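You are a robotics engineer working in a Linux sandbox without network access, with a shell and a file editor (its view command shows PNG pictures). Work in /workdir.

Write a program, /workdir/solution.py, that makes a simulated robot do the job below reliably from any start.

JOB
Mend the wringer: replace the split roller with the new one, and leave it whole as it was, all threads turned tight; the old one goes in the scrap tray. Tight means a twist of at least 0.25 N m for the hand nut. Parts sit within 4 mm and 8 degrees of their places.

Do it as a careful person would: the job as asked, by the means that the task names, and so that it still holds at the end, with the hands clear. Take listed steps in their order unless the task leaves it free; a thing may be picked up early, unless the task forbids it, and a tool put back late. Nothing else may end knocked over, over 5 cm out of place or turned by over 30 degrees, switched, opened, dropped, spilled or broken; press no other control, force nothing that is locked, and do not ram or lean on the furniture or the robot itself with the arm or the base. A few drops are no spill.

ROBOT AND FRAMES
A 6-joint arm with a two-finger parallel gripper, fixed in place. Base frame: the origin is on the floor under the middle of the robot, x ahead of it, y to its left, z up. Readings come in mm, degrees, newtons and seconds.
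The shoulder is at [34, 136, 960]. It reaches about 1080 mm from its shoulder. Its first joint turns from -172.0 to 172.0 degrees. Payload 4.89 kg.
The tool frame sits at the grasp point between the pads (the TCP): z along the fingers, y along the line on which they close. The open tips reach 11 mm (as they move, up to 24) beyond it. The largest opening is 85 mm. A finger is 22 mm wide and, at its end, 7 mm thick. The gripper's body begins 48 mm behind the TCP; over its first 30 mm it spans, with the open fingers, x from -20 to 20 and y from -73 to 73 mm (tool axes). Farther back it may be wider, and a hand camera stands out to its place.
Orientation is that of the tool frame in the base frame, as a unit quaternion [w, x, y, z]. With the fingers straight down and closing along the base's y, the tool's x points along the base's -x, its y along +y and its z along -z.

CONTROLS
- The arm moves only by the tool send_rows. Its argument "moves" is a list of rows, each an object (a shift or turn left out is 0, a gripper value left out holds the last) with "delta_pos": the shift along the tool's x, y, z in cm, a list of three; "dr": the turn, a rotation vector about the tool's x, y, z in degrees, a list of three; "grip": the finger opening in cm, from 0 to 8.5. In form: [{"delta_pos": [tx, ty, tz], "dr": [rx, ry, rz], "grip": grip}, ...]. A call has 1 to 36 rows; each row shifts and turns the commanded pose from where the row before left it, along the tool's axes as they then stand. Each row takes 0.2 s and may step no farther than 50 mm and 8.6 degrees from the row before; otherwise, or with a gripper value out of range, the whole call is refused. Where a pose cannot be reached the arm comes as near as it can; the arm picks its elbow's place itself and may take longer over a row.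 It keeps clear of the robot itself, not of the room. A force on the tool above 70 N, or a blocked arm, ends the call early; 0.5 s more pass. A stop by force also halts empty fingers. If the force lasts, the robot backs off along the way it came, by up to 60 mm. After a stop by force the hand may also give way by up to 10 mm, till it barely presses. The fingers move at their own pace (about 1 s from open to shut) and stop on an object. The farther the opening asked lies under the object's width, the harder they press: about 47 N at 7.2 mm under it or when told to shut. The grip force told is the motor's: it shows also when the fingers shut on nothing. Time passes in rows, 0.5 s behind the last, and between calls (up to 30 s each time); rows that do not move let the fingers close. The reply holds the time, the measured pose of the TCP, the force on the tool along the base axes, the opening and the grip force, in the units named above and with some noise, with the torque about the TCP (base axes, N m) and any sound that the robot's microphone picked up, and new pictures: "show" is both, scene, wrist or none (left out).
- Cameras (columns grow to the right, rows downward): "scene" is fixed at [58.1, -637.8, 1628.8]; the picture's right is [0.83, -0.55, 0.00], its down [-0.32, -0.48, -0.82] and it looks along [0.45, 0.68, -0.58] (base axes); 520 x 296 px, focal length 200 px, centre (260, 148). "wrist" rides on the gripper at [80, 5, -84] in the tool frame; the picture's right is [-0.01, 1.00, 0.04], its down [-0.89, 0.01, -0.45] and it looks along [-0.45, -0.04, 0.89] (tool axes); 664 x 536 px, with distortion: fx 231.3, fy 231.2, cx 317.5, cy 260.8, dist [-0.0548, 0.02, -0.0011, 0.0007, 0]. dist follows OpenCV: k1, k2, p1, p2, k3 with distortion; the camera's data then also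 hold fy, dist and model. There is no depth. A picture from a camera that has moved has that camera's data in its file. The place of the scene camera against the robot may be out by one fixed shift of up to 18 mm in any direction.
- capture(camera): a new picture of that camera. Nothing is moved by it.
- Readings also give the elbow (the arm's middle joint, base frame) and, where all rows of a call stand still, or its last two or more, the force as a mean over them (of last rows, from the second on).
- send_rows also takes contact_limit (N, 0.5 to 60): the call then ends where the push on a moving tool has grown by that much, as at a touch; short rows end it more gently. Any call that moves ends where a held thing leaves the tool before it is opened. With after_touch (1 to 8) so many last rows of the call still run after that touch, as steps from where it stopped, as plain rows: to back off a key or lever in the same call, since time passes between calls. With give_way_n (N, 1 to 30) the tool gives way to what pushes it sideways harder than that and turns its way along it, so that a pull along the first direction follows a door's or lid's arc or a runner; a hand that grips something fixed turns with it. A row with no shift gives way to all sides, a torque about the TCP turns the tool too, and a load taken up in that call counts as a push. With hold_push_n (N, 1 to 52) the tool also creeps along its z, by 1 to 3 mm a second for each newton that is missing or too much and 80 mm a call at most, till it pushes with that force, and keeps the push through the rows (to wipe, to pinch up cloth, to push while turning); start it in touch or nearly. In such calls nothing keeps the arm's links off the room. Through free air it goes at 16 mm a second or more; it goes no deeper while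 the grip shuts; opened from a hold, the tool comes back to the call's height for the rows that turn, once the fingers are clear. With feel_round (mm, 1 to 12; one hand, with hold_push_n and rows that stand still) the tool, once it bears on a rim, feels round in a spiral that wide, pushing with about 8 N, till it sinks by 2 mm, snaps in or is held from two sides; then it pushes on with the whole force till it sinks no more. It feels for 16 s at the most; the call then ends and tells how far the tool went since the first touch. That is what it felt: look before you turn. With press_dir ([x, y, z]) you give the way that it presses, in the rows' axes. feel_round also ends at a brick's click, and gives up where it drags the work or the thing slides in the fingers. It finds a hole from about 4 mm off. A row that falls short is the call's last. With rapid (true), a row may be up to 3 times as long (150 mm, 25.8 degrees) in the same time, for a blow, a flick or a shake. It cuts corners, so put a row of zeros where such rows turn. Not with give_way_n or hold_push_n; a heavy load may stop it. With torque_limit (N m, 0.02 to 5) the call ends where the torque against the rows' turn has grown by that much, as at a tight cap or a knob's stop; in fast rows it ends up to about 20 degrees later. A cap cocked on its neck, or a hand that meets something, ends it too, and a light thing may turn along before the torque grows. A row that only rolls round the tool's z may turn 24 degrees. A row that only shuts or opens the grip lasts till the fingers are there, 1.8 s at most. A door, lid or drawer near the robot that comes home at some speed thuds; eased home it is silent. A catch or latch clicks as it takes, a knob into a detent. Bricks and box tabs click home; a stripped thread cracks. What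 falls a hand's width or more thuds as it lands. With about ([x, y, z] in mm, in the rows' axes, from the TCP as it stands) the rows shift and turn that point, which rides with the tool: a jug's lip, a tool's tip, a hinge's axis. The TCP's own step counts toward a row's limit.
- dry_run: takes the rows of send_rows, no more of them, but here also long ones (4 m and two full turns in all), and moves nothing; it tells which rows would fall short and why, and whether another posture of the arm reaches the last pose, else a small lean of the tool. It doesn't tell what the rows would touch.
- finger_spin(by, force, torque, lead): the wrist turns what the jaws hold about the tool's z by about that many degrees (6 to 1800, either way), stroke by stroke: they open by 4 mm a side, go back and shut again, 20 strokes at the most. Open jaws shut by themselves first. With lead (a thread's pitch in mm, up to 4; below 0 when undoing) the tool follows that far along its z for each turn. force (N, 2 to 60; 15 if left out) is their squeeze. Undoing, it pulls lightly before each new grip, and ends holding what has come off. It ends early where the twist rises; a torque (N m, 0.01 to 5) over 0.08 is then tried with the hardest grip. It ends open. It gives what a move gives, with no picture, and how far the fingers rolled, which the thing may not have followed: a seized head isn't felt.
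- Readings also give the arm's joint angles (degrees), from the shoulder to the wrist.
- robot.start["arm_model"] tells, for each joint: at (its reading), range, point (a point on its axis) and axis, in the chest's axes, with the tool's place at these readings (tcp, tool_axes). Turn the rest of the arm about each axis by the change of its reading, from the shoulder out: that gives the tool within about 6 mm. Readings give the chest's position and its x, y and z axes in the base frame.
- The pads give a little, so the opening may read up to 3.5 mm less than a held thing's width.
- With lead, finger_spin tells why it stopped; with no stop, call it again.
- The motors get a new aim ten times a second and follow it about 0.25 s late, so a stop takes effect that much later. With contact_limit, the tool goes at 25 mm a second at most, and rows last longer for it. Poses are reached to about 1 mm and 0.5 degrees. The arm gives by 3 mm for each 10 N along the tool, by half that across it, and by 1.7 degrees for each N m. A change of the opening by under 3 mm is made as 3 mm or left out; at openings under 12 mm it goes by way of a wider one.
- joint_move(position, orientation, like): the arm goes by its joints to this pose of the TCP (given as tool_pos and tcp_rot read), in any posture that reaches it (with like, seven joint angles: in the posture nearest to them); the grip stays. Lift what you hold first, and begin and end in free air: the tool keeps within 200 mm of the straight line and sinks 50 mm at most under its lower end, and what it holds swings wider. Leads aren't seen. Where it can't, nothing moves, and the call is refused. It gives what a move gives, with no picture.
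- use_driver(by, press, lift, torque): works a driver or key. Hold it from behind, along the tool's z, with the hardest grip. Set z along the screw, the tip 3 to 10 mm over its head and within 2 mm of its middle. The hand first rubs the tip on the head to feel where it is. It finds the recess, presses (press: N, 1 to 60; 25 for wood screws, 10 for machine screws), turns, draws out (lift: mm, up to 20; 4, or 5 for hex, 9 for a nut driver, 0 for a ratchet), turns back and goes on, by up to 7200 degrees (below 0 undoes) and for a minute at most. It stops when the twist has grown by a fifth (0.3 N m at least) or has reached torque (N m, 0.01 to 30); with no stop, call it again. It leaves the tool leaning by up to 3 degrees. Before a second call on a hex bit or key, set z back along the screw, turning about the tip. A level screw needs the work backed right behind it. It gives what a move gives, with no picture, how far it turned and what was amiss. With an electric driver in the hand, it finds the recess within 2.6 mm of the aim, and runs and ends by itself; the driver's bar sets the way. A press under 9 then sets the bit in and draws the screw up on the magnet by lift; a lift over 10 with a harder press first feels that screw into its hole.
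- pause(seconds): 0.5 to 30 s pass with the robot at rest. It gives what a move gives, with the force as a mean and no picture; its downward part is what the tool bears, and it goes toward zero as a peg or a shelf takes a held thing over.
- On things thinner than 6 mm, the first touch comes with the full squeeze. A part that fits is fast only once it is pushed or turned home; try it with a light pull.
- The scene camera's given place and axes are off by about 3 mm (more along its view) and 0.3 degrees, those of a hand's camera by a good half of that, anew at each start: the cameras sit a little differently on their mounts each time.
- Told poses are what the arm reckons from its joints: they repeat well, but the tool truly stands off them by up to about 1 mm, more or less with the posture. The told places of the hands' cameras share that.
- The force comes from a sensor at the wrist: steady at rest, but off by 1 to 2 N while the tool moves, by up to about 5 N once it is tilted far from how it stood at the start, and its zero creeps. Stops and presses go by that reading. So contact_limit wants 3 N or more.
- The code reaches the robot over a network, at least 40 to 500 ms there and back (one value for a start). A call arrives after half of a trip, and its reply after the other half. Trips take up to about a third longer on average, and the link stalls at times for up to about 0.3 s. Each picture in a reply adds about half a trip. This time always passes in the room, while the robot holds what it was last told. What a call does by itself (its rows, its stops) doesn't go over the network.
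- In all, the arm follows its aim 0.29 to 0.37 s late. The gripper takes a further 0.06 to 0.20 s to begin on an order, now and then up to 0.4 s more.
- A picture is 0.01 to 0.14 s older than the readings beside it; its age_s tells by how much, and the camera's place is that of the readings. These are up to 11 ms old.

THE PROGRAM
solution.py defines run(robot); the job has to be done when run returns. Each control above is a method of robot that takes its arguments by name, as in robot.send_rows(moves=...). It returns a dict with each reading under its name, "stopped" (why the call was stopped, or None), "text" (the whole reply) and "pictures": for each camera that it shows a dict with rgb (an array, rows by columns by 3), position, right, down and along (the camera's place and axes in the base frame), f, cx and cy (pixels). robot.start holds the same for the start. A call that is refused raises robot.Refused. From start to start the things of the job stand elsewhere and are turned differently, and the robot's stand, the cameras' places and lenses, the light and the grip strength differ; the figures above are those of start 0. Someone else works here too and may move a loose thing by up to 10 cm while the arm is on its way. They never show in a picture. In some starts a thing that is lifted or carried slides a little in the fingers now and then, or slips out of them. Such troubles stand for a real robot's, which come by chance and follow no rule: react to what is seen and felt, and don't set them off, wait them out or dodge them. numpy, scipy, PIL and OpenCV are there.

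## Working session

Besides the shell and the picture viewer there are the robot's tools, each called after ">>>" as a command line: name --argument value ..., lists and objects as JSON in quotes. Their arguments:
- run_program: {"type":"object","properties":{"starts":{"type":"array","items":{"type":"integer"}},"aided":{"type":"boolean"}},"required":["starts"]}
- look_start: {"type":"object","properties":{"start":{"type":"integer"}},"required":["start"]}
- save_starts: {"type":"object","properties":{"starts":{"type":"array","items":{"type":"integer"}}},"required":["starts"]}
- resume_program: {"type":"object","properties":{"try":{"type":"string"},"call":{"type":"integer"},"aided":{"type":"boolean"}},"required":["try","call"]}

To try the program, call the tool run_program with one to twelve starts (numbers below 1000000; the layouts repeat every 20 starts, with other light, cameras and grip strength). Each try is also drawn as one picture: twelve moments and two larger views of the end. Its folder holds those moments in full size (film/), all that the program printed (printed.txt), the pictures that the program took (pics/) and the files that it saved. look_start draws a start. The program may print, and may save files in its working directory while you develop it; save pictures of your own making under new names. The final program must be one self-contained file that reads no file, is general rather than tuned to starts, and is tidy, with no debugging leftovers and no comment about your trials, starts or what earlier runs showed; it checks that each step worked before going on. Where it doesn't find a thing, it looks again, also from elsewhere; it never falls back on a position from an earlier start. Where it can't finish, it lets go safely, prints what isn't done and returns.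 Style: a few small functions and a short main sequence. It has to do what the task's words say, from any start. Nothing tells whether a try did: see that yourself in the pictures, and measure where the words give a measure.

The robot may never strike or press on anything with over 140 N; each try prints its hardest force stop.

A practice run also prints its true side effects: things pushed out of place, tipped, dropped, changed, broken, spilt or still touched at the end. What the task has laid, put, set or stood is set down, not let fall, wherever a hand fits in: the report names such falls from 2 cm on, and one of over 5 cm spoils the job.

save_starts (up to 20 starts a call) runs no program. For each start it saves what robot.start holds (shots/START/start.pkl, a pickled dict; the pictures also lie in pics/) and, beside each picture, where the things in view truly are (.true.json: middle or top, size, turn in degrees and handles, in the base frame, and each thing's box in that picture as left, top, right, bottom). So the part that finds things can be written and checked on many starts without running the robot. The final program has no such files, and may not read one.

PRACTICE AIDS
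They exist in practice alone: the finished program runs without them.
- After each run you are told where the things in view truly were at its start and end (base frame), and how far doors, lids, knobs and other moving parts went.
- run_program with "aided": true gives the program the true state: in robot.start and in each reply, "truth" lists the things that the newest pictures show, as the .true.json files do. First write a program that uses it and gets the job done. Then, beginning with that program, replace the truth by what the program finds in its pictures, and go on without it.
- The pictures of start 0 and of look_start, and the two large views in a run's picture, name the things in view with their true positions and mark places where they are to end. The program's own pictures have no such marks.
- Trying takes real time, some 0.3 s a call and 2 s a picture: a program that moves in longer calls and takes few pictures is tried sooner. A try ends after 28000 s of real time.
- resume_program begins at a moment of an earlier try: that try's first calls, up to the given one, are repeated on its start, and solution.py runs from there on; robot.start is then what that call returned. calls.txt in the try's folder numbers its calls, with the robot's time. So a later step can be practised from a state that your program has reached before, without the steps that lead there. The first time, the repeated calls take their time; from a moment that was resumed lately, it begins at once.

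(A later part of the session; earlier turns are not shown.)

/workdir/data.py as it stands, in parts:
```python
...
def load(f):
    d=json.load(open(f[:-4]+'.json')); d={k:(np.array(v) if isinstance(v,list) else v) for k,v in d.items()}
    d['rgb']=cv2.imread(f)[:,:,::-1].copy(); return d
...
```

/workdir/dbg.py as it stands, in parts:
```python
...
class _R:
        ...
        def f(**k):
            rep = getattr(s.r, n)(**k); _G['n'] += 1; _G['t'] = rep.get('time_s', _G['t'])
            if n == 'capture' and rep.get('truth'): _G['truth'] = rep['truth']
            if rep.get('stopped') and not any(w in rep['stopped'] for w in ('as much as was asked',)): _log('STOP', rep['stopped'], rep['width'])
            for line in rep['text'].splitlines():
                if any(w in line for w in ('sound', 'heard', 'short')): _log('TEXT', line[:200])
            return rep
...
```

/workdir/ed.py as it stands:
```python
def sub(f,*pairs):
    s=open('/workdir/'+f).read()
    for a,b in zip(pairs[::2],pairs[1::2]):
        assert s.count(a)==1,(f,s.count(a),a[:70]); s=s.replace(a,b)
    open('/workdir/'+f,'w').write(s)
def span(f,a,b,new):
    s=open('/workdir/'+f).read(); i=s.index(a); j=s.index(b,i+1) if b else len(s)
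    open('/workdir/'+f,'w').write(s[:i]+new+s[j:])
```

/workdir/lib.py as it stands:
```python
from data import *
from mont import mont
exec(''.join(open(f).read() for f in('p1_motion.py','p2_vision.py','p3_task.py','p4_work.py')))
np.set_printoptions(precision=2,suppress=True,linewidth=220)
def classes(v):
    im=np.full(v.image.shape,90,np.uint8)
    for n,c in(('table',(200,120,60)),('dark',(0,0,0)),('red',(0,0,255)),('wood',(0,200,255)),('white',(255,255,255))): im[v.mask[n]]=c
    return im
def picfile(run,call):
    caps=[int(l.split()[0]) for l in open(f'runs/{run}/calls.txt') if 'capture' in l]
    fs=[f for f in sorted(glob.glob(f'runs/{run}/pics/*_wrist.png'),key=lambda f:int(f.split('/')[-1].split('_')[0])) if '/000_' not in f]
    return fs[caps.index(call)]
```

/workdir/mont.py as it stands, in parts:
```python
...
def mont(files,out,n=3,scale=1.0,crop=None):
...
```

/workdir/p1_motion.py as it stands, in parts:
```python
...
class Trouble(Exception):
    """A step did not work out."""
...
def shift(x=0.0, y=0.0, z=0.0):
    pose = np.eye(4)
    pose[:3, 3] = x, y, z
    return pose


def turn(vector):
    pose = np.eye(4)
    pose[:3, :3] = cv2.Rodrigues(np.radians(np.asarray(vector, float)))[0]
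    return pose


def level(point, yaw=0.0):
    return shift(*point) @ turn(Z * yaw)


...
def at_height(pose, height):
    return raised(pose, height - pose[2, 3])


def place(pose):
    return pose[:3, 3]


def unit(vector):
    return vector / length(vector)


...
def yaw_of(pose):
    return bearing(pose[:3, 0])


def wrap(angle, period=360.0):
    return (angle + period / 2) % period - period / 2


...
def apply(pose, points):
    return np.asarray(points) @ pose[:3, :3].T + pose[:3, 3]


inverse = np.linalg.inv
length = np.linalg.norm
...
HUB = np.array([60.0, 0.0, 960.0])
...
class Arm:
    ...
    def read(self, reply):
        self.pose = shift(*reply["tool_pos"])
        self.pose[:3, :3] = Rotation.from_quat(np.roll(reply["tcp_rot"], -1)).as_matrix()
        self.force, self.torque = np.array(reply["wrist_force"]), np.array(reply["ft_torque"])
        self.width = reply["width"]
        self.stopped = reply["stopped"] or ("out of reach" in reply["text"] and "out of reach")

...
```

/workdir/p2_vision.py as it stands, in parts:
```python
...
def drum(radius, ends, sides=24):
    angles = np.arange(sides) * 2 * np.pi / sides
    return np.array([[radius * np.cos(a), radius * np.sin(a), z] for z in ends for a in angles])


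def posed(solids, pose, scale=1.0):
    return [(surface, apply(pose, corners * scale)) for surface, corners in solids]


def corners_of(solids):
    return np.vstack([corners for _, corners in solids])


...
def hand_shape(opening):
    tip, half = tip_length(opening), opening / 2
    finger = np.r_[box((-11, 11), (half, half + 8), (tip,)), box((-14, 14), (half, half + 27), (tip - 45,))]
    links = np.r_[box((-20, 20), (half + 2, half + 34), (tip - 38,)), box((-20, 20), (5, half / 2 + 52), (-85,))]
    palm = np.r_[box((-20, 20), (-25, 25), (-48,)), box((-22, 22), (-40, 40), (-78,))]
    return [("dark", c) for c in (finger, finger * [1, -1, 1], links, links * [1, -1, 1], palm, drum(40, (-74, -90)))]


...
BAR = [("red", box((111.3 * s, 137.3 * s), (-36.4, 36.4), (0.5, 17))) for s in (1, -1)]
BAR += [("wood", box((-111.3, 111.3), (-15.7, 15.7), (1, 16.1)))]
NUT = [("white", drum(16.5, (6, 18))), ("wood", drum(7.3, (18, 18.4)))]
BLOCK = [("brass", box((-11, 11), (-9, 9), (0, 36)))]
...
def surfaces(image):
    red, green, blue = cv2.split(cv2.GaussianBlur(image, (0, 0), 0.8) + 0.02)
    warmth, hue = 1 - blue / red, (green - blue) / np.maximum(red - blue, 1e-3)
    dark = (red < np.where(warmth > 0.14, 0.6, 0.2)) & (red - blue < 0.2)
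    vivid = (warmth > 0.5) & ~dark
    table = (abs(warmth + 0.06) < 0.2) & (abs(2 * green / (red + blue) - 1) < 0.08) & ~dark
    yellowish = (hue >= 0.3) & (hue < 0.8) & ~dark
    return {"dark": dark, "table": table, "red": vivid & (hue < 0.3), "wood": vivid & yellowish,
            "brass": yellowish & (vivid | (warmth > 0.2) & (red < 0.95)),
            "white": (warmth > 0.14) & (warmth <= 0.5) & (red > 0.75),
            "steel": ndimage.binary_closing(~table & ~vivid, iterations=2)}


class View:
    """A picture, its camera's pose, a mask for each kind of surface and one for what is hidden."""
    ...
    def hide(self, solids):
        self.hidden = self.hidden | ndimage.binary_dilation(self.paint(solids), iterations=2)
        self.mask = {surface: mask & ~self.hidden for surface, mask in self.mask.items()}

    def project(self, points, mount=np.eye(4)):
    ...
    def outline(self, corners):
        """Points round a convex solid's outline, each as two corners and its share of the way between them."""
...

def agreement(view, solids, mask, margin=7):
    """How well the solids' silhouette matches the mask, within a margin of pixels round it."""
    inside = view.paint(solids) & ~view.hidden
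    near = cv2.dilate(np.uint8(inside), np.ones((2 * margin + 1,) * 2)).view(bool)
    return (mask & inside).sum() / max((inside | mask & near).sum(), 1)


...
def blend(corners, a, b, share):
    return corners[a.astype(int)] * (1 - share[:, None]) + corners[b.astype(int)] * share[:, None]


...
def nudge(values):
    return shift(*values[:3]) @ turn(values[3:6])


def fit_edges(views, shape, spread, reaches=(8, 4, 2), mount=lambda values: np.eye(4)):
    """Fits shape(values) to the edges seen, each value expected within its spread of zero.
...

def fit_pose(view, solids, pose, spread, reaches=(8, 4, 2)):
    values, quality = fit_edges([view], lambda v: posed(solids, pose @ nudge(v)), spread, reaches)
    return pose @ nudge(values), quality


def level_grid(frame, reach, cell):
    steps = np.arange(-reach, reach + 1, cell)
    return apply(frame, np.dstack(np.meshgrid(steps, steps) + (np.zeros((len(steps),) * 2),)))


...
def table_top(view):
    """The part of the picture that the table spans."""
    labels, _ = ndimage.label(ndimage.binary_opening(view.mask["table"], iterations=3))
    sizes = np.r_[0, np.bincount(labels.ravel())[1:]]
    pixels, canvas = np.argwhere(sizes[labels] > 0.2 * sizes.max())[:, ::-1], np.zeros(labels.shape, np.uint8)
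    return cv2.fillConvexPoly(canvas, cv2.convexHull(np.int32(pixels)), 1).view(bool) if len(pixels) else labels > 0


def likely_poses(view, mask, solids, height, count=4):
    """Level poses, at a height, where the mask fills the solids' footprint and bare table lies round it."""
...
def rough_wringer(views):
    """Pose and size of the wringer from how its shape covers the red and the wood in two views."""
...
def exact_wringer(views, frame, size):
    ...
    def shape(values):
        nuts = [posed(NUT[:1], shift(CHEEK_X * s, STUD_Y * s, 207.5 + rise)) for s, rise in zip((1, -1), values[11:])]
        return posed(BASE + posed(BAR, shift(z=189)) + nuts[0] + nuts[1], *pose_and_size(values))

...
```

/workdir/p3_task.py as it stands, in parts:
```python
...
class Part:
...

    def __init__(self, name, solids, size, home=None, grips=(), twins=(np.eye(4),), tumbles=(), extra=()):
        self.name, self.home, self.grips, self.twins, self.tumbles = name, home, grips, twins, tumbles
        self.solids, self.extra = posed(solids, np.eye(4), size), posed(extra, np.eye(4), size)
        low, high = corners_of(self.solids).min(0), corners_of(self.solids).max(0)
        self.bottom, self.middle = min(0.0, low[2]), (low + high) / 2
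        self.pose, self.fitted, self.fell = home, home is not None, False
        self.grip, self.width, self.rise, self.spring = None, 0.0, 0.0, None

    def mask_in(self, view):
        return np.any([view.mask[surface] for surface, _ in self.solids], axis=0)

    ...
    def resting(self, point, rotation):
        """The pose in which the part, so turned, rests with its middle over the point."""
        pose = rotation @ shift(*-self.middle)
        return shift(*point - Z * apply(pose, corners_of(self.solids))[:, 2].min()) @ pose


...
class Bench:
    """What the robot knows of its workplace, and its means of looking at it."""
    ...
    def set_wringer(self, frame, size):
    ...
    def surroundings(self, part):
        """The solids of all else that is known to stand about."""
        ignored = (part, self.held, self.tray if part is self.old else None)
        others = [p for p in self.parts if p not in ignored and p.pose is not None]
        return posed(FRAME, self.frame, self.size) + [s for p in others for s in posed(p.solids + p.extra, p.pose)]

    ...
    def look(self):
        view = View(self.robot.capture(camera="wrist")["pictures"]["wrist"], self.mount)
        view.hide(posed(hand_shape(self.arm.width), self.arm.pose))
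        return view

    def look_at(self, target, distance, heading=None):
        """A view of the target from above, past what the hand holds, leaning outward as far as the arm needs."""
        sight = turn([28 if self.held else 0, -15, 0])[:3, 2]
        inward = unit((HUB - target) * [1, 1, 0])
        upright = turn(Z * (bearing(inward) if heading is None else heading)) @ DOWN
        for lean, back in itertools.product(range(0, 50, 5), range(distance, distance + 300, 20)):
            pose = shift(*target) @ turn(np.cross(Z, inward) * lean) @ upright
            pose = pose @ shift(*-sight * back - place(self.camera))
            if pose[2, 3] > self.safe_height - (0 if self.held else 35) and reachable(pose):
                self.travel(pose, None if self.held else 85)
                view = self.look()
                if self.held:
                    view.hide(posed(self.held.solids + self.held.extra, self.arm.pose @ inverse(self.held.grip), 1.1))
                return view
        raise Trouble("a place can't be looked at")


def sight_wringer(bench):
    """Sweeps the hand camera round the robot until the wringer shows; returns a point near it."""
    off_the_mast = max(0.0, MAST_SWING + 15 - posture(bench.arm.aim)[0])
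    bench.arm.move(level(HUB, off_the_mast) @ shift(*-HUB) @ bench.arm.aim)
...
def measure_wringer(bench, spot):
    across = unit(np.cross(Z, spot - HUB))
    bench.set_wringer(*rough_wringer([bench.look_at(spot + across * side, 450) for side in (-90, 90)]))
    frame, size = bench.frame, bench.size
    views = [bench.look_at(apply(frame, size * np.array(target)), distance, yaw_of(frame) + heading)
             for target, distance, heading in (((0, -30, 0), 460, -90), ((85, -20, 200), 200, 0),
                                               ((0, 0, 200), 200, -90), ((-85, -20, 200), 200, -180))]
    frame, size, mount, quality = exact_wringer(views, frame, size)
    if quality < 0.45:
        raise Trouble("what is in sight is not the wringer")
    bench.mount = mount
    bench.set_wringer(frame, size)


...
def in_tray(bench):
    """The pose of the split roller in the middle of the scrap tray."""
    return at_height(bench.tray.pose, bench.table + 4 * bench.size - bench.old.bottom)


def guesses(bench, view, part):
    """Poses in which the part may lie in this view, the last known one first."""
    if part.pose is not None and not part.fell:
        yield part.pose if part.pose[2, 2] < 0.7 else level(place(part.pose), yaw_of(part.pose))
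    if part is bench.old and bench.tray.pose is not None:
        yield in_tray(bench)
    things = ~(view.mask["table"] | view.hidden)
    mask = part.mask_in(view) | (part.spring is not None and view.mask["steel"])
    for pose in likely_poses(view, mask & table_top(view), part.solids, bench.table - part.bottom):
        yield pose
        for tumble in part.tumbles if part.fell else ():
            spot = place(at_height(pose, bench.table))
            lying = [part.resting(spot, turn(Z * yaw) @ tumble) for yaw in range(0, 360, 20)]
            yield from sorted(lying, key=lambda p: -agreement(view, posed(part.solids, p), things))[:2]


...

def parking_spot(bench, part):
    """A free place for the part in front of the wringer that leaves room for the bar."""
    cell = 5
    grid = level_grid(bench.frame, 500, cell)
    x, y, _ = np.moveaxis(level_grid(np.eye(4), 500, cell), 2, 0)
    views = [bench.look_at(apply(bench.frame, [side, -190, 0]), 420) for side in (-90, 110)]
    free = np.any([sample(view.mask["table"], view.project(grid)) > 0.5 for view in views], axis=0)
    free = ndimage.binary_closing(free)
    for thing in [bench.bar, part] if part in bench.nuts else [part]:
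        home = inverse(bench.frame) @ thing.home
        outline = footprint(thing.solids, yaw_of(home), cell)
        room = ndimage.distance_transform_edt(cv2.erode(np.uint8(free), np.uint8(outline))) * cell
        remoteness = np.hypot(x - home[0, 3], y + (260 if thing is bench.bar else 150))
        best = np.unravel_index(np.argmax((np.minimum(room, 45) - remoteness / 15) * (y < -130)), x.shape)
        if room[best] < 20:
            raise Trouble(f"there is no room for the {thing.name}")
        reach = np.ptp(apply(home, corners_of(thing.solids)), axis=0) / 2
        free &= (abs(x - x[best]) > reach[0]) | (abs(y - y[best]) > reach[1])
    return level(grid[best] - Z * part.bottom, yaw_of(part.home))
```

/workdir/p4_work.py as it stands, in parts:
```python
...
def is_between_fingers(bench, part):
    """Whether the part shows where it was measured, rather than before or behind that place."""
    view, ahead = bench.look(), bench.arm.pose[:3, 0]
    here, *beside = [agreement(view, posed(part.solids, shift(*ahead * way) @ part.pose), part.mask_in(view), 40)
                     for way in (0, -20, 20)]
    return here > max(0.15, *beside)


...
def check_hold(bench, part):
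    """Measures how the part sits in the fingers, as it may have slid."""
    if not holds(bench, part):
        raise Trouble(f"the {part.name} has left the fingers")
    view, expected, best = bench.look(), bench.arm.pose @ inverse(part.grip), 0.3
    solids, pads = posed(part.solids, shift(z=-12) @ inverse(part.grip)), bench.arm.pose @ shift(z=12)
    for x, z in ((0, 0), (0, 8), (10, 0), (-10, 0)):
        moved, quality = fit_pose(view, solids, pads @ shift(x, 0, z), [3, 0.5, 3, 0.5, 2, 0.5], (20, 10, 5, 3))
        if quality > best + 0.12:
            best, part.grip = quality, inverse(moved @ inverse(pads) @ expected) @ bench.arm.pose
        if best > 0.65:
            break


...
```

View /workdir/v/a.png

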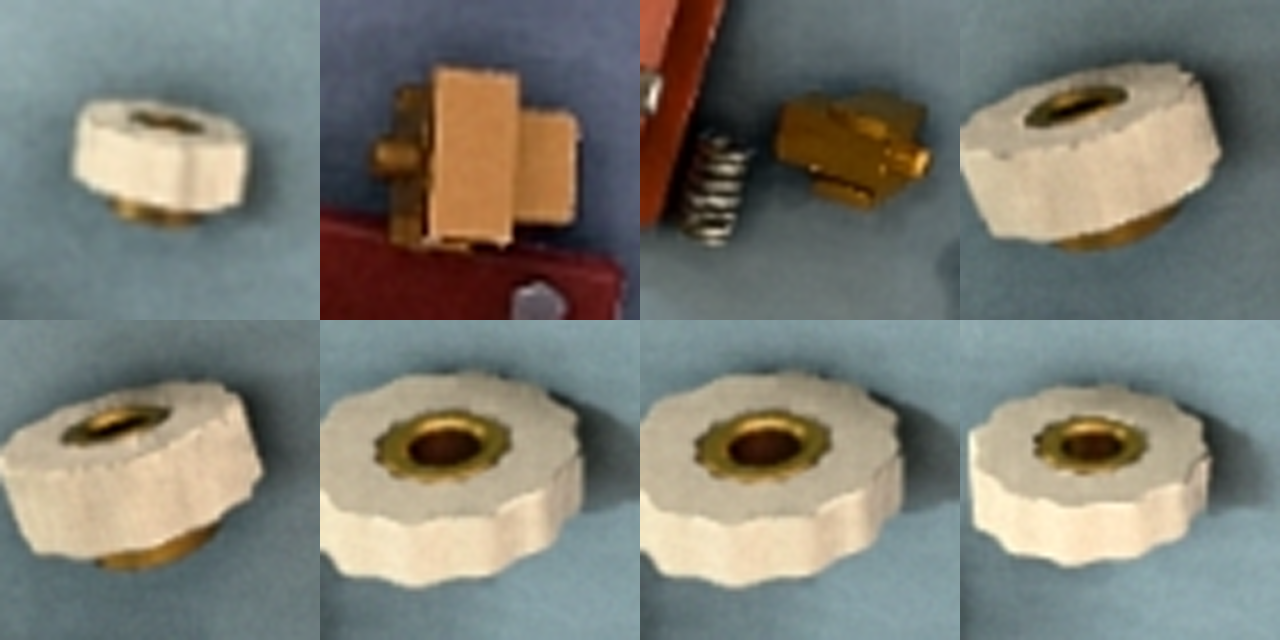

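```bash
cd /workdir && mkdir -p bak1 && cp p?_*.py bak1/ && python3 - <<'E'
from ed import *
sub('p2_vision.py','''NUT = [("white", drum(16.5, (6, 18))), ("wood", drum(7.3, (18, 18.4)))]''',
'''KNOB = [("white", drum(16.5, (6, 18)))]
NUT = [("wood", drum(9.8, (0, 6)))] + KNOB + [("wood", drum(7.3, (18, 18.4)))]''',
'posed(NUT[:1],','posed(KNOB,')
span('p2_vision.py','def fit_pose(','def level_grid','''def nudge_about(pivot, values):
    return pivot @ nudge(values) @ inverse(pivot)


def fit_pose(views, solids, pose, pivot, spread, reaches):
    """The pose, nudged about the pivot to where the solids lie on the edges seen, and how well they do."""
    solids = sorted(posed(solids, pose), key=lambda solid: solid[1][:, 2].mean())
    values, quality = fit_edges(views, lambda values: posed(solids, nudge_about(pivot, values)), spread, reaches)
    return nudge_about(pivot, values) @ pose, quality


def fit_inside(views, distances, solids, pose, pivot, spread):
    """The pose, nudged about the pivot to where the solids' corners are at no distance from their masks."""
    corners = apply(pose, corners_of(solids))

    def cost(change):
        points = apply(nudge_about(pivot, change * spread), corners)
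        gaps = np.concatenate([ndimage.map_coordinates(distance, view.project(points).T[::-1], order=1)
                               for view, distance in zip(views, distances)])
        return np.r_[gaps * 10 / np.sqrt(len(gaps)), (points[:, 2].min() - corners[:, 2].min()) / 3, change / 2]

    return nudge_about(pivot, least_squares(cost, np.zeros(6), max_nfev=15).x * spread) @ pose


''')
sub('p2_vision.py','(-15.7, 15.7), (1, 16.1)','(-15.7, 15.7), (1.5, 16.1)')
span('p3_task.py','def guesses(','def parking_spot','''def leeway(part, pose):
    """The pivot and the spreads for fitting a part on the table; one that fell may lean on something."""
    tilt = 12 if part.fell and not (part.tumbles and is_upright(pose)) else 0.01
    return shift(*apply(pose, part.middle)), np.array([8, 8, tilt + (1 if part.tumbles else 3), tilt, tilt, 8])


def guesses(bench, views, part):
    """For each place where the part may lie, the last known one first, the poses that it may have there."""
    if part.pose is not None and not part.fell:
        yield [level(place(part.pose), yaw_of(part.pose))]
    if part is bench.old and bench.tray.pose is not None:
        yield [in_tray(bench)]
    for view in views[::-1]:
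        mask = part.mask_in(view) | (part.spring is not None and view.mask["steel"])
        for pose in likely_poses(view, mask & table_top(view), part.solids, bench.table - part.bottom):
            turns = itertools.product(range(0, 360, 45), [np.eye(4)] + part.tumbles)
            yield [part.resting(place(pose), turn(Z * yaw) @ tumble) for yaw, tumble in turns
                   ] if part.fell and part.tumbles else [pose]


def recognise(bench, views, part):
    """The pose at which the part lies on the table in these views, or None."""
    for view in views:
        view.hide(bench.surroundings(part))
    masks = [part.mask_in(view) for view in views]
    distances = [ndimage.distance_transform_edt(~(mask | view.hidden)) for view, mask in zip(views, masks)]

    def likeness(pose):
        return np.mean([agreement(view, posed(part.solids, pose), mask) for view, mask in zip(views, masks)])

    best, found = 1.0, None
    for poses in guesses(bench, views, part):
        poses = [fit_inside(views, distances, part.solids, pose, *leeway(part, pose)) for pose in poses]
        for pose in poses[:1] + sorted(poses[1:], key=likeness)[-3:]:
            pose, quality = fit_pose(views, part.solids, pose, *leeway(part, pose), (8, 4, 2))
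            if quality + likeness(pose) > best:
                best, found = quality + likeness(pose), pose
        if best > 1.3:
            break
    if found is not None and part.pose is not None and is_upright(found) and found[:3, 0] @ part.pose[:3, 0] < 0:
        return found @ turn(Z * 180)
    return found


def find(bench, part):
    """Looks for a part where it was last, then all over the table; returns two views that have it in their middle."""
    side = 1 if part in (bench.tray, bench.old) else -1
    spots = [apply(bench.frame, [x * side, y, 0]) for x, y in
             ((310, -30), (0, -170), (0, 200), (500, -30), (-310, -30), (280, -200), (-280, -200), (-500, -30))]
    for spot in ([] if part.pose is None else [place(at_height(part.pose, bench.table))]) + spots:
        for _ in range(2):
            views = bench.look_from_two_sides(spot, 400)
            pose = recognise(bench, views, part)
            if pose is None:
                break
            if length(place(pose) - spot) < 140:
                part.pose = pose
                return views
            spot = place(pose)
    raise Trouble(f"the {part.name} was not found")


''')
sub('p3_task.py','''        raise Trouble("a place can't be looked at")
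''','''        raise Trouble("a place can't be looked at")

    def look_from_two_sides(self, target, distance):
        across = unit(np.cross(Z, target - HUB))
        return [self.look_at(target + across * side, distance) for side in (-90, 90)]
''','''    across = unit(np.cross(Z, spot - HUB))
    bench.set_wringer(*rough_wringer([bench.look_at(spot + across * side, 450) for side in (-90, 90)]))
''','''    bench.set_wringer(*rough_wringer(bench.look_from_two_sides(spot, 450)))
''','tumbles=(), extra=()):','tumbles=(), extra=()):', 
'name, home, grips, twins, tumbles','name, home, grips, twins, list(tumbles)')
sub('p1_motion.py','''def wrap(''','''def is_upright(pose):
    return pose[2, 2] > 0.7


def wrap(''')
sub('p4_work.py','''    solids, pads = posed(part.solids, shift(z=-12) @ inverse(part.grip)), bench.arm.pose @ shift(z=12)
    for x, z in ((0, 0), (0, 8), (10, 0), (-10, 0)):
        moved, quality = fit_pose(view, solids, pads @ shift(x, 0, z), [3, 0.5, 3, 0.5, 2, 0.5], (20, 10, 5, 3))
        if quality > best + 0.12:
            best, part.grip = quality, inverse(moved @ inverse(pads) @ expected) @ bench.arm.pose
''','''    for x, z in ((0, 0), (0, 8), (10, 0), (-10, 0), (0, -8)):
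        pose, quality = fit_pose([view], part.solids, tool @ shift(x, 0, z) @ inverse(grip), tool @ shift(z=12),
                                 [3, 0.5, 3, 0.5, 2, 0.5], (20, 10, 5, 3))
        if quality > best + 0.12:
            best, part.grip = quality, inverse(pose) @ tool
''','''    view, expected, best = bench.look(), bench.arm.pose @ inverse(part.grip), 0.3
''','''    view, tool, grip, best = bench.look(), bench.arm.pose, part.grip, 0.3
''','return here > max(0.15, *beside)','return here > max(0.2, *beside) - 0.03')
E
cat > t6.py <<'E'
# offline recognition on pictures of earlier runs
from lib import *
import pickle,time,sys,os
def bench_at(run,call):
    n=max(int(f.split('state')[1][:-4]) for f in glob.glob(f'runs/{run}/state*.pkl') if int(f.split('state')[1][:-4])<=call)
    d,ps=pickle.load(open(f'runs/{run}/state{n}.pkl','rb'))
    class R: start=pickle.load(open(f"shots/{run.split('start')[1]}/start.pkl",'rb'))
    b=Bench(R); b.mount=d['mount']; b.set_wringer(d['frame'],d['size'])
    for p,v in zip(b.parts,ps): vars(p).update(v)
    return b
def view_of(b,f,w=85):
    v=View(load(f),b.mount); v.hide(posed(hand_shape(w),v.eye@inverse(b.mount)@inverse(b.camera))); v.f=f; return v
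def captures(run,lo,hi):
    caps=[int(l.split()[0]) for l in open(f'runs/{run}/calls.txt') if 'capture' in l]
    fs=[f for f in sorted(glob.glob(f'runs/{run}/pics/*_wrist.png'),key=lambda f:int(f.split('/')[-1].split('_')[0])) if '/000_' not in f]
    return [f for c,f in zip(caps,fs) if lo<=c<=hi]
def pick(b,part,run,lo,hi,P):
    vs=[view_of(b,f) for f in captures(run,lo,hi)]
    ok=[]
    for v in vs:
        v.hide(b.surroundings(part)); p=v.project(P)
        if 40<p[0]<620 and 40<p[1]<400 and not v.hidden[int(p[1]),int(p[0])]: ok.append(v)
    def cost(pair):
        d=[place(v.eye)-P for v in pair]; ang=np.degrees(np.arccos(min(1,unit(d[0])@unit(d[1]))))
        return abs(ang-26)*20+length(d[0])+length(d[1])
    return [view_of(b,v.f) for v in min(itertools.combinations(ok,2),key=cost)]
def show(v,solids,P,r):
    im=cv2.imread(v.f); z=160/r; p=v.project(P)
    M=np.array([[z,0,160-z*p[0]],[0,z,160-z*p[1]]]); im[v.hidden,0]=120; im=cv2.warpAffine(im,M,(320,320),flags=cv2.INTER_CUBIC)
    for _,c in solids:
        for q in v.project(blend(c,*v.outline(c))): cv2.circle(im,tuple(np.int32(M@np.r_[q,1]).tolist()),1,(0,255,0),-1)
    return im
if __name__=='__main__':
  import lib
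  _fp=lib.fit_pose
  def fp(views,solids,*a):
    r=_fp(views,solids,*a); l=np.mean([agreement(v,posed(solids,r[0]),part.mask_in(v)) for v in views])
    if r[1]+l>.8: print('   ',(apply(r[0],part.middle)-P).round(0),r[0][:3,2],'q%.2f l%.2f'%(r[1],l))
    return r
  lib.fit_pose=fp
  ims=[]
  for run,lo,hi,get,P in (('019_start4',236,300,'b.blocks[1]',[630,-391,791]),('019_start7',242,270,'b.nuts[0]',[244,-594,800]),('019_start10',195,215,'b.new',[953,-227,803]),
     ('019_start2',205,260,'b.blocks[1]',[753,-383,810]),('019_start2',205,260,'b.blocks[1].spring',[745,-434,799]),('019_start11',170,200,'b.new',[754,-262,776]),('019_start1',290,330,'b.blocks[0].spring',[695,-449,705]),('019_start6',90,130,'b.nuts[1]',[291,-637,734])):
    b=bench_at(run,lo); part=eval(get); part.fell=True; P=np.array(P,float)
    vs=pick(b,part,run,lo,hi,P); t=time.time(); print(run,part.name); pose=recognise(b,vs,part)
    print('  ->',None if pose is None else ((apply(pose,part.middle)-P).round(1),pose[:3,2]),'%.1fs'%(time.time()-t))
    ims+=[show(v,[] if pose is None else posed(part.solids,pose),P,120 if 'roller' in part.name else 35) for v in vs]
  mont(ims,'v/a.png',6,0.75)
E
python3 t6.py
```

```text
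019_start4 bearing block
    [4. 1. 1.] [-0.  0.  1.] q0.27 l0.75
    [ 3. -5.  1.] [-0.32 -0.9  -0.29] q0.51 l0.85
    [ 5. -1.  1.] [ 0.94  0.31 -0.15] q0.51 l0.86
    [ 2. -4.  1.] [-0.73  0.66  0.17] q0.45 l0.83
  -> (array([ 5.3, -0.7,  0.6]), array([ 0.94,  0.31, -0.15])) 1.0s
019_start7 hand nut
    [ -2.  -7. -10.] [ 0. -0.  1.] q0.27 l0.61
    [0. 0. 3.] [-0.38  0.77 -0.52] q0.44 l0.86
    [0. 0. 3.] [-0.38  0.77 -0.52] q0.44 l0.86
    [-0.  1.  2.] [-0.28  0.96  0.  ] q0.65 l0.91
  -> (array([-0.3,  1. ,  1.5]), array([-0.28,  0.96,  0.  ])) 1.0s
019_start10 new roller
    [ -69. -264.    6.] [ 0.24 -0.23  0.94] q0.63 l0.71
  -> (array([ -68.8, -263.6,    6.2]), array([ 0.24, -0.23,  0.94])) 0.7s
019_start2 bearing block
    [ 2.  1. -6.] [-0.  0.  1.] q0.47 l0.69
    [ 1. -3. -4.] [-0.69 -0.61  0.39] q0.40 l0.77
    [1. 1. 0.] [0.61 0.69 0.39] q0.61 l0.78
    [ 1.  1. -2.] [0.61 0.7  0.37] q0.94 l0.87
  -> (array([ 1.2,  0.7, -1.7]), array([0.61, 0.7 , 0.37])) 0.9sTraceback (most recent call last):
  File "/workdir/t6.py", line 45, in <module>
    vs=pick(b,part,run,lo,hi,P); t=time.time(); print(run,part.name); pose=recognise(b,vs,part)
  File "/workdir/t6.py", line 26, in pick
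    return [view_of(b,v.f) for v in min(itertools.combinations(ok,2),key=cost)]
                                    ~~~^^^^^^^^^^^^^^^^^^^^^^^^^^^^^^^^^^^^^^^
ValueError: min() iterable argument is empty
```

View /workdir/v/a.png

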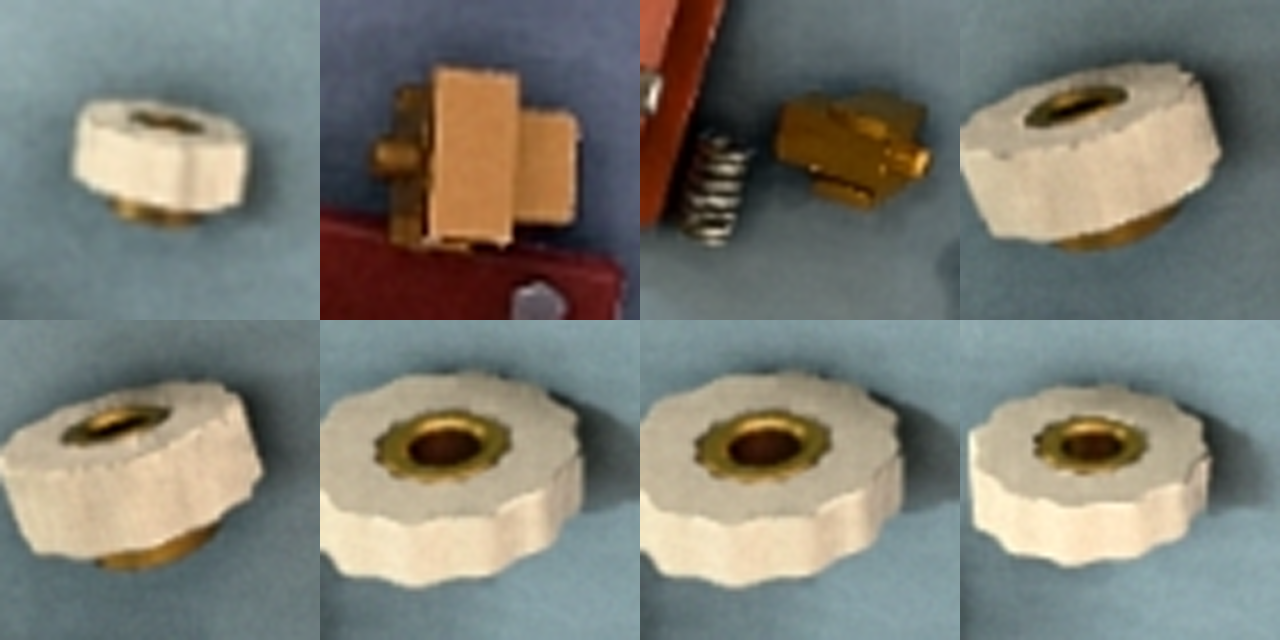

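```bash
cd /workdir && python3 - <<'E'
from ed import *
sub('p2_vision.py','mask, margin=7)','mask, margin=20)')
sub('p3_task.py','if best > 1.3:','if best > 1.55:')
sub('t6.py','''("019_start2",205'''.replace('"',"'")+",260,'b.blocks[1].spring',[745,-434,799]),","('019_start4',236,300,'b.blocks[1].spring',[362,-629,779]),")
E
python3 t6.py
```

```text
019_start4 bearing block
    [4. 1. 1.] [-0.  0.  1.] q0.27 l0.73
    [ 3. -5.  1.] [-0.32 -0.9  -0.29] q0.51 l0.84
    [ 5. -1.  1.] [ 0.94  0.31 -0.15] q0.51 l0.86
    [ 2. -4.  1.] [-0.73  0.66  0.17] q0.45 l0.83
    [209. 116.  13.] [-0.1  -0.94  0.34] q0.38 l0.53
    [267. 145. -14.] [ 0.07 -1.   -0.05] q0.43 l0.51
    [184. 114.  26.] [ 0.55  0.77 -0.32] q0.44 l0.53
    [  4. -11.  -5.] [ 0.72 -0.57  0.4 ] q0.53 l0.58
    [-3. -5.  4.] [-0.23  0.93 -0.29] q0.28 l0.72
    [ 5. -1.  5.] [-0.88  0.43 -0.21] q0.42 l0.77
    [210. 126.  13.] [-0.59 -0.58  0.56] q0.47 l0.50
    [176. 101.  31.] [ 0.82 -0.41 -0.4 ] q0.38 l0.55
    [3. 1. 2.] [ 0. -0.  1.] q0.23 l0.74
    [ 3. -5.  1.] [-0.32 -0.9  -0.28] q0.53 l0.85
    [ 2. -4.  1.] [-0.73  0.67  0.12] q0.46 l0.83
    [ 1. -2. -0.] [-0.65 -0.69  0.33] q0.98 l0.95
  -> (array([ 1.1, -1.6, -0.1]), array([-0.65, -0.69,  0.33])) 4.2s
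019_start7 hand nut
    [ -2.  -7. -10.] [ 0. -0.  1.] q0.27 l0.60
    [0. 0. 3.] [-0.38  0.77 -0.52] q0.44 l0.86
    [0. 0. 3.] [-0.38  0.77 -0.52] q0.44 l0.86
    [-0.  1.  2.] [-0.28  0.96  0.  ] q0.65 l0.91
  -> (array([-0.3,  1. ,  1.5]), array([-0.28,  0.96,  0.  ])) 1.0s
019_start10 new roller
    [ -69. -264.    6.] [ 0.24 -0.23  0.94] q0.63 l0.48
    [ -93. -431.   13.] [-0.06  0.04  1.  ] q0.52 l0.51
    [ -67. -269.   -4.] [ 0.13 -0.09  0.99] q0.63 l0.49
    [ -94. -430.   14.] [0.11 0.1  0.99] q0.50 l0.50
  -> (array([ -66.6, -268.6,   -3.7]), array([ 0.13, -0.09,  0.99])) 1.5s
019_start2 bearing block
    [ 2.  1. -6.] [-0.  0.  1.] q0.47 l0.56
    [ 1.  0. -1.] [0.49 0.81 0.31] q0.47 l0.61
    [1. 1. 0.] [0.61 0.69 0.39] q0.61 l0.62
    [ 1.  1. -2.] [0.61 0.7  0.37] q0.94 l0.69
  -> (array([ 1.2,  0.7, -1.7]), array([0.61, 0.7 , 0.37])) 0.9s
019_start4 spring
    [4. 5. 4.] [0.18 0.6  0.78] q0.61 l0.62
    [-2.  4.  3.] [ 0.95 -0.16 -0.27] q0.77 l0.69
    [-2.  4.  3.] [-0.95  0.16  0.27] q0.77 l0.69
    [  4. -69.   8.] [0. 0. 1.] q0.67 l0.27
    [ -0. -72.   4.] [-0.65 -0.72  0.25] q0.59 l0.29
    [ 10. -74.  -2.] [-0.73  0.67 -0.13] q0.74 l0.43
    [ 10. -74.  -2.] [ 0.73 -0.67  0.13] q0.74 l0.43
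    [  46. -115.    4.] [-0.68  0.71 -0.16] q0.56 l0.35
    [  46. -115.    4.] [ 0.68 -0.71  0.16] q0.56 l0.35
    [ 26. -87.   3.] [-0.7   0.68 -0.2 ] q0.61 l0.41
    [ 26. -87.   3.] [ 0.7  -0.68  0.2 ] q0.61 l0.41
    [-1.  5.  5.] [ 0.9  -0.27 -0.34] q0.56 l0.67
    [-3.  1. -1.] [ 0.97 -0.1  -0.23] q0.67 l0.69
    [-3.  1. -1.] [-0.97  0.1   0.23] q0.67 l0.69
    [  4. -69.   8.] [0. 0. 1.] q0.62 l0.27
    [  4. -69.   8.] [0. 0. 1.] q0.62 l0.27
    [ 10. -73.  -1.] [-0.62  0.79  0.03] q0.75 l0.43
    [ 10. -73.  -1.] [ 0.62 -0.79 -0.03] q0.75 l0.43
    [  44. -114.    3.] [-0.69  0.71 -0.14] q0.65 l0.35
    [  44. -114.    3.] [ 0.69 -0.71  0.14] q0.65 l0.35
    [ 31. -93.   4.] [-0.69  0.71 -0.17] q0.62 l0.38
    [ 31. -93.   4.] [ 0.69 -0.71  0.17] q0.62 l0.38
  -> (array([-1.9,  4.4,  3.4]), array([ 0.95, -0.16, -0.27])) 3.9s
019_start11 new roller
    [-1.  1. -1.] [0.26 0.34 0.9 ] q1.00 l0.98
  -> (array([-0.7,  0.6, -1.3]), array([0.26, 0.34, 0.9 ])) 0.9s
019_start1 spring
    [  7. -12. -28.] [-0.05  1.    0.01] q0.35 l0.56
    [  7. -12. -26.] [ 0.05 -1.   -0.01] q0.32 l0.56
    [-75.  59.   5.] [ 0. -0.  1.] q0.41 l0.54
    [-73.  62.   1.] [ 0.61  0.79 -0.04] q0.70 l0.70
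    [-73.  62.   1.] [-0.61 -0.79  0.04] q0.70 l0.70
    [  5. -10. -23.] [-0.56 -0.83  0.04] q0.29 l0.56
    [  5. -11. -23.] [-0.05  1.   -0.02] q0.43 l0.56
    [  5. -11. -23.] [ 0.05 -1.    0.02] q0.43 l0.56
    [78. -2.  5.] [0. 0. 1.] q0.41 l0.64
    [78. -2.  5.] [0. 0. 1.] q0.41 l0.64
    [78. -2.  5.] [0. 0. 1.] q0.41 l0.64
    [78. -2.  5.] [0. 0. 1.] q0.41 l0.64
  -> (array([-72.6,  61.6,   1.2]), array([ 0.61,  0.79, -0.04])) 3.2s
019_start6 hand nut
    [ 1. -1. -3.] [-0. -0.  1.] q0.57 l0.80
    [ 1. -0. -3.] [ 0.06 -0.01 -1.  ] q0.85 l0.86
    [ 1. -0. -3.] [ 0.06 -0.01 -1.  ] q0.85 l0.86
    [ 1. -0. -3.] [ 0.06 -0.01 -1.  ] q0.85 l0.86
  -> (array([ 0.8, -0.1, -3. ]), array([ 0.06, -0.01, -1.  ])) 1.0s
```

View /workdir/v/a.png

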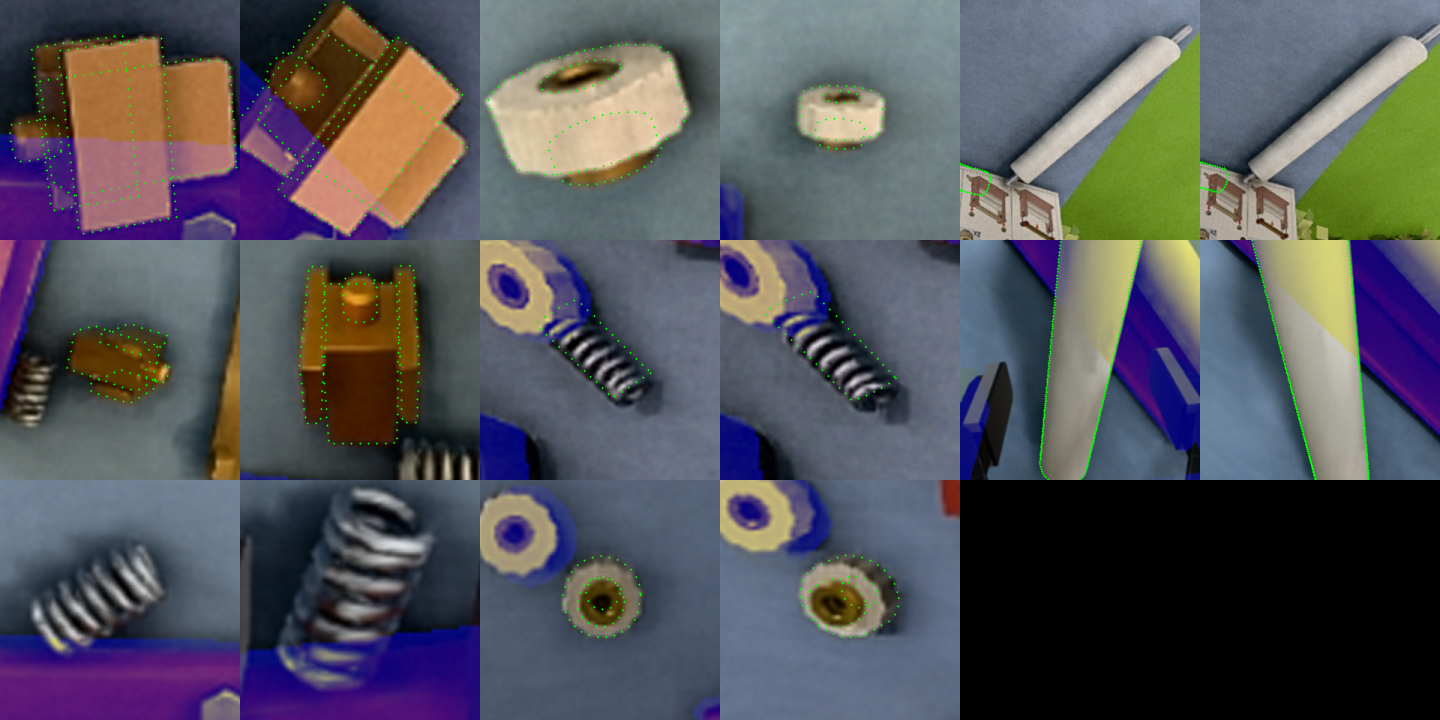

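```bash
cd /workdir && cat > t7.py <<'E'
from t6 import *
def stripes(image):
    grey=cv2.GaussianBlur(image.min(2),(0,0),0.7); k=np.ones((7,7))
    hi=grey-cv2.morphologyEx(grey,cv2.MORPH_OPEN,k); lo=cv2.morphologyEx(grey,cv2.MORPH_CLOSE,k)-grey
    return (hi+lo)/(grey+lo+0.25)
ims=[]
def add(v,P):
    p=v.project(P).astype(int); r=40
    s=stripes(v.image); im=cv2.imread(v.f); m=ndimage.binary_opening(s>0.22,iterations=2)
    o=np.dstack([np.uint8(np.clip(s*400,0,255))]*3); o[m,0]=0
    c=lambda a:cv2.resize(cv2.copyMakeBorder(a,r,r,r,r,0)[p[1]:p[1]+2*r,p[0]:p[0]+2*r],(160,160))
    ims.append(np.vstack([c(im),c(o)]))
for run,lo,hi,get,P in (('019_start4',236,300,'b.blocks[1].spring',[362,-629,779]),('019_start1',290,330,'b.blocks[0].spring',[695,-449,705]),('019_start1',290,310,'b.blocks[0].spring',[695,-449,705])):
    b=bench_at(run,lo); P=np.array(P,float)
    for v in pick(b,eval(get),run,lo,hi,P): add(v,P)
for s in (5,8,12,14,15,17,18,19):
    run=f'018_start{s}'; L=open(f'runs/{run}/log.txt').read().splitlines()
    i=[n for n,l in enumerate(L) if '> put_in bearing' in l][0]; c=[int(l.split()[0]) for l in L[i:] if 'coverage' in l][0]; print(s,[l.split()[-1] for l in L if 'coverage' in l])
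    b=bench_at(run,c); P=apply(b.blocks[0].pose,Z*52*b.size)
    add(view_of(b,picfile(run,c)),P)
    vs=[view_of(b,f) for f in captures(run,c-45,c-5)]; vs=[v for v in vs if v.eye[2,3]>b.table+370 and 20<v.project(P)[1]<330]
    if vs: add(min(vs,key=lambda v:length(place(v.eye)-P)),P)
mont(ims,'v/a.png',8)
E
python3 t7.py && echo ok
```

```text
5 ['1.00', '1.00']
8 ['1.00', '1.00']
12 ['1.00', '0.97']
14 ['1.00', '0.95']
15 ['1.00', '1.00']
17 ['1.00', '1.00']
18 ['1.00', '1.00']
19 ['1.00', '0.93']
ok
```

View /workdir/v/a.png

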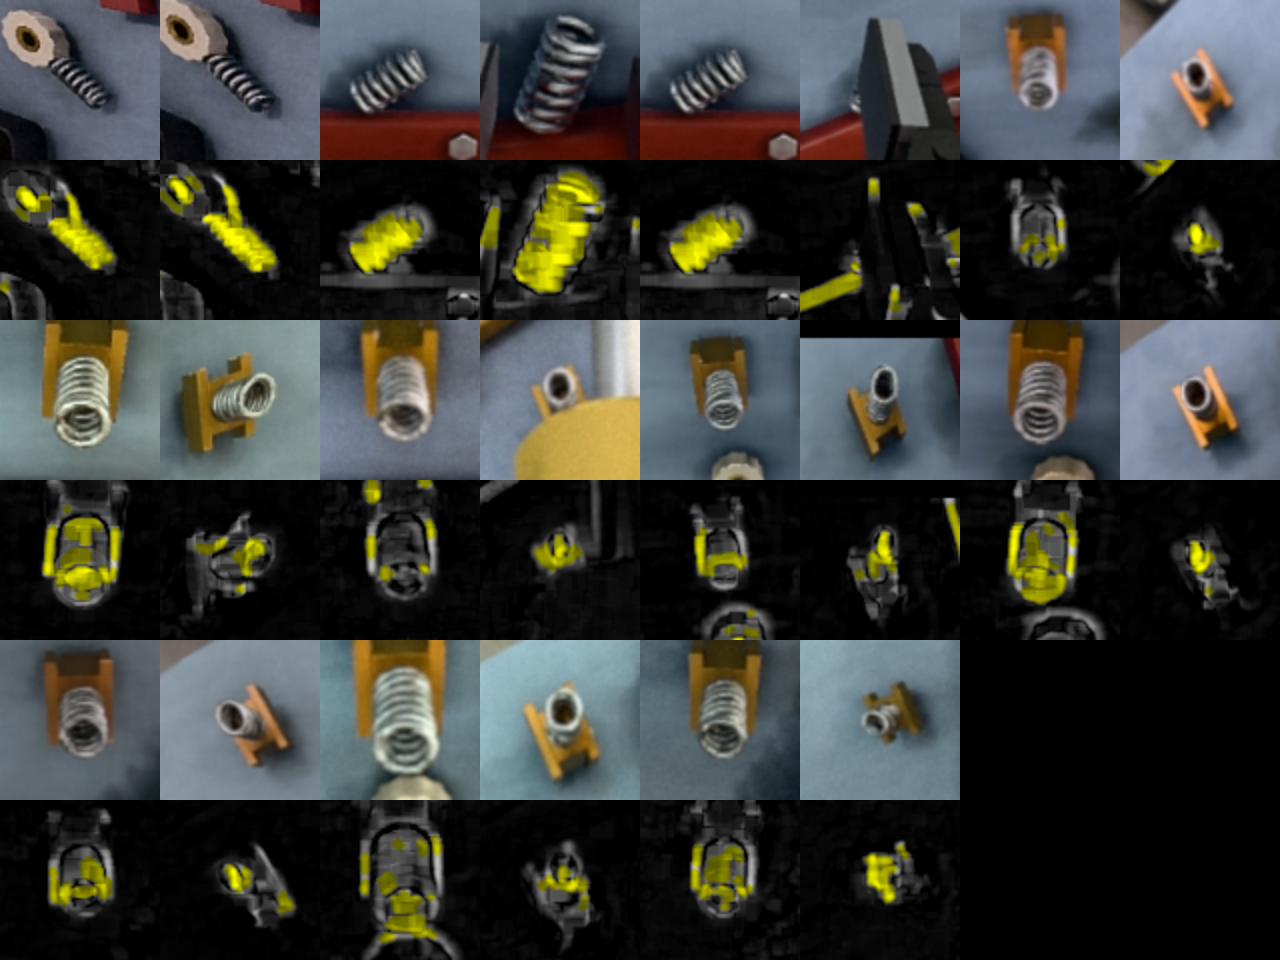

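```bash
cd /workdir && python3 - <<'E'
from ed import *
sub('p2_vision.py','''"steel": ndimage.binary_closing(~table & ~vivid, iterations=2)}''','''"steel": ndimage.binary_opening(ndimage.binary_closing(gleaming, iterations=4), iterations=2)}''',
'''    return {"dark": dark''','''    gleaming = ~vivid & (red > 0.7) & (~table | (red > 1.25 * ndimage.grey_opening(red, 15)))
    return {"dark": dark''')
sub('t7.py','''o=np.dstack([np.uint8(np.clip(s*400,0,255))]*3); o[m,0]=0''','''o=im//2; o[v.mask['steel'],1]=255''','(160,160)','(120,120)',
"mont(ims,'v/a.png',8)","""for f in ('runs/016_start5/pics/222_wrist.png','runs/016_start5/pics/224_wrist.png','runs/017_start5/pics/222_wrist.png','runs/019_start2/pics/256_wrist.png'):
    v=View(load(f)); im=cv2.imread(f); m=v.mask['steel']; im[m&~ndimage.binary_erosion(m)]=(0,255,0); big.append(im[30:330,130:490])
mont(ims,'v/b.png',12); mont(big,'v/c.png',4); cv2.imwrite('v/a.png',np.vstack([cv2.imread('v/b.png'),cv2.imread('v/c.png')]))""",'ims=[]','ims=[];big=[]')
E
python3 t7.py >/dev/null && echo ok
```

```text
ok
```

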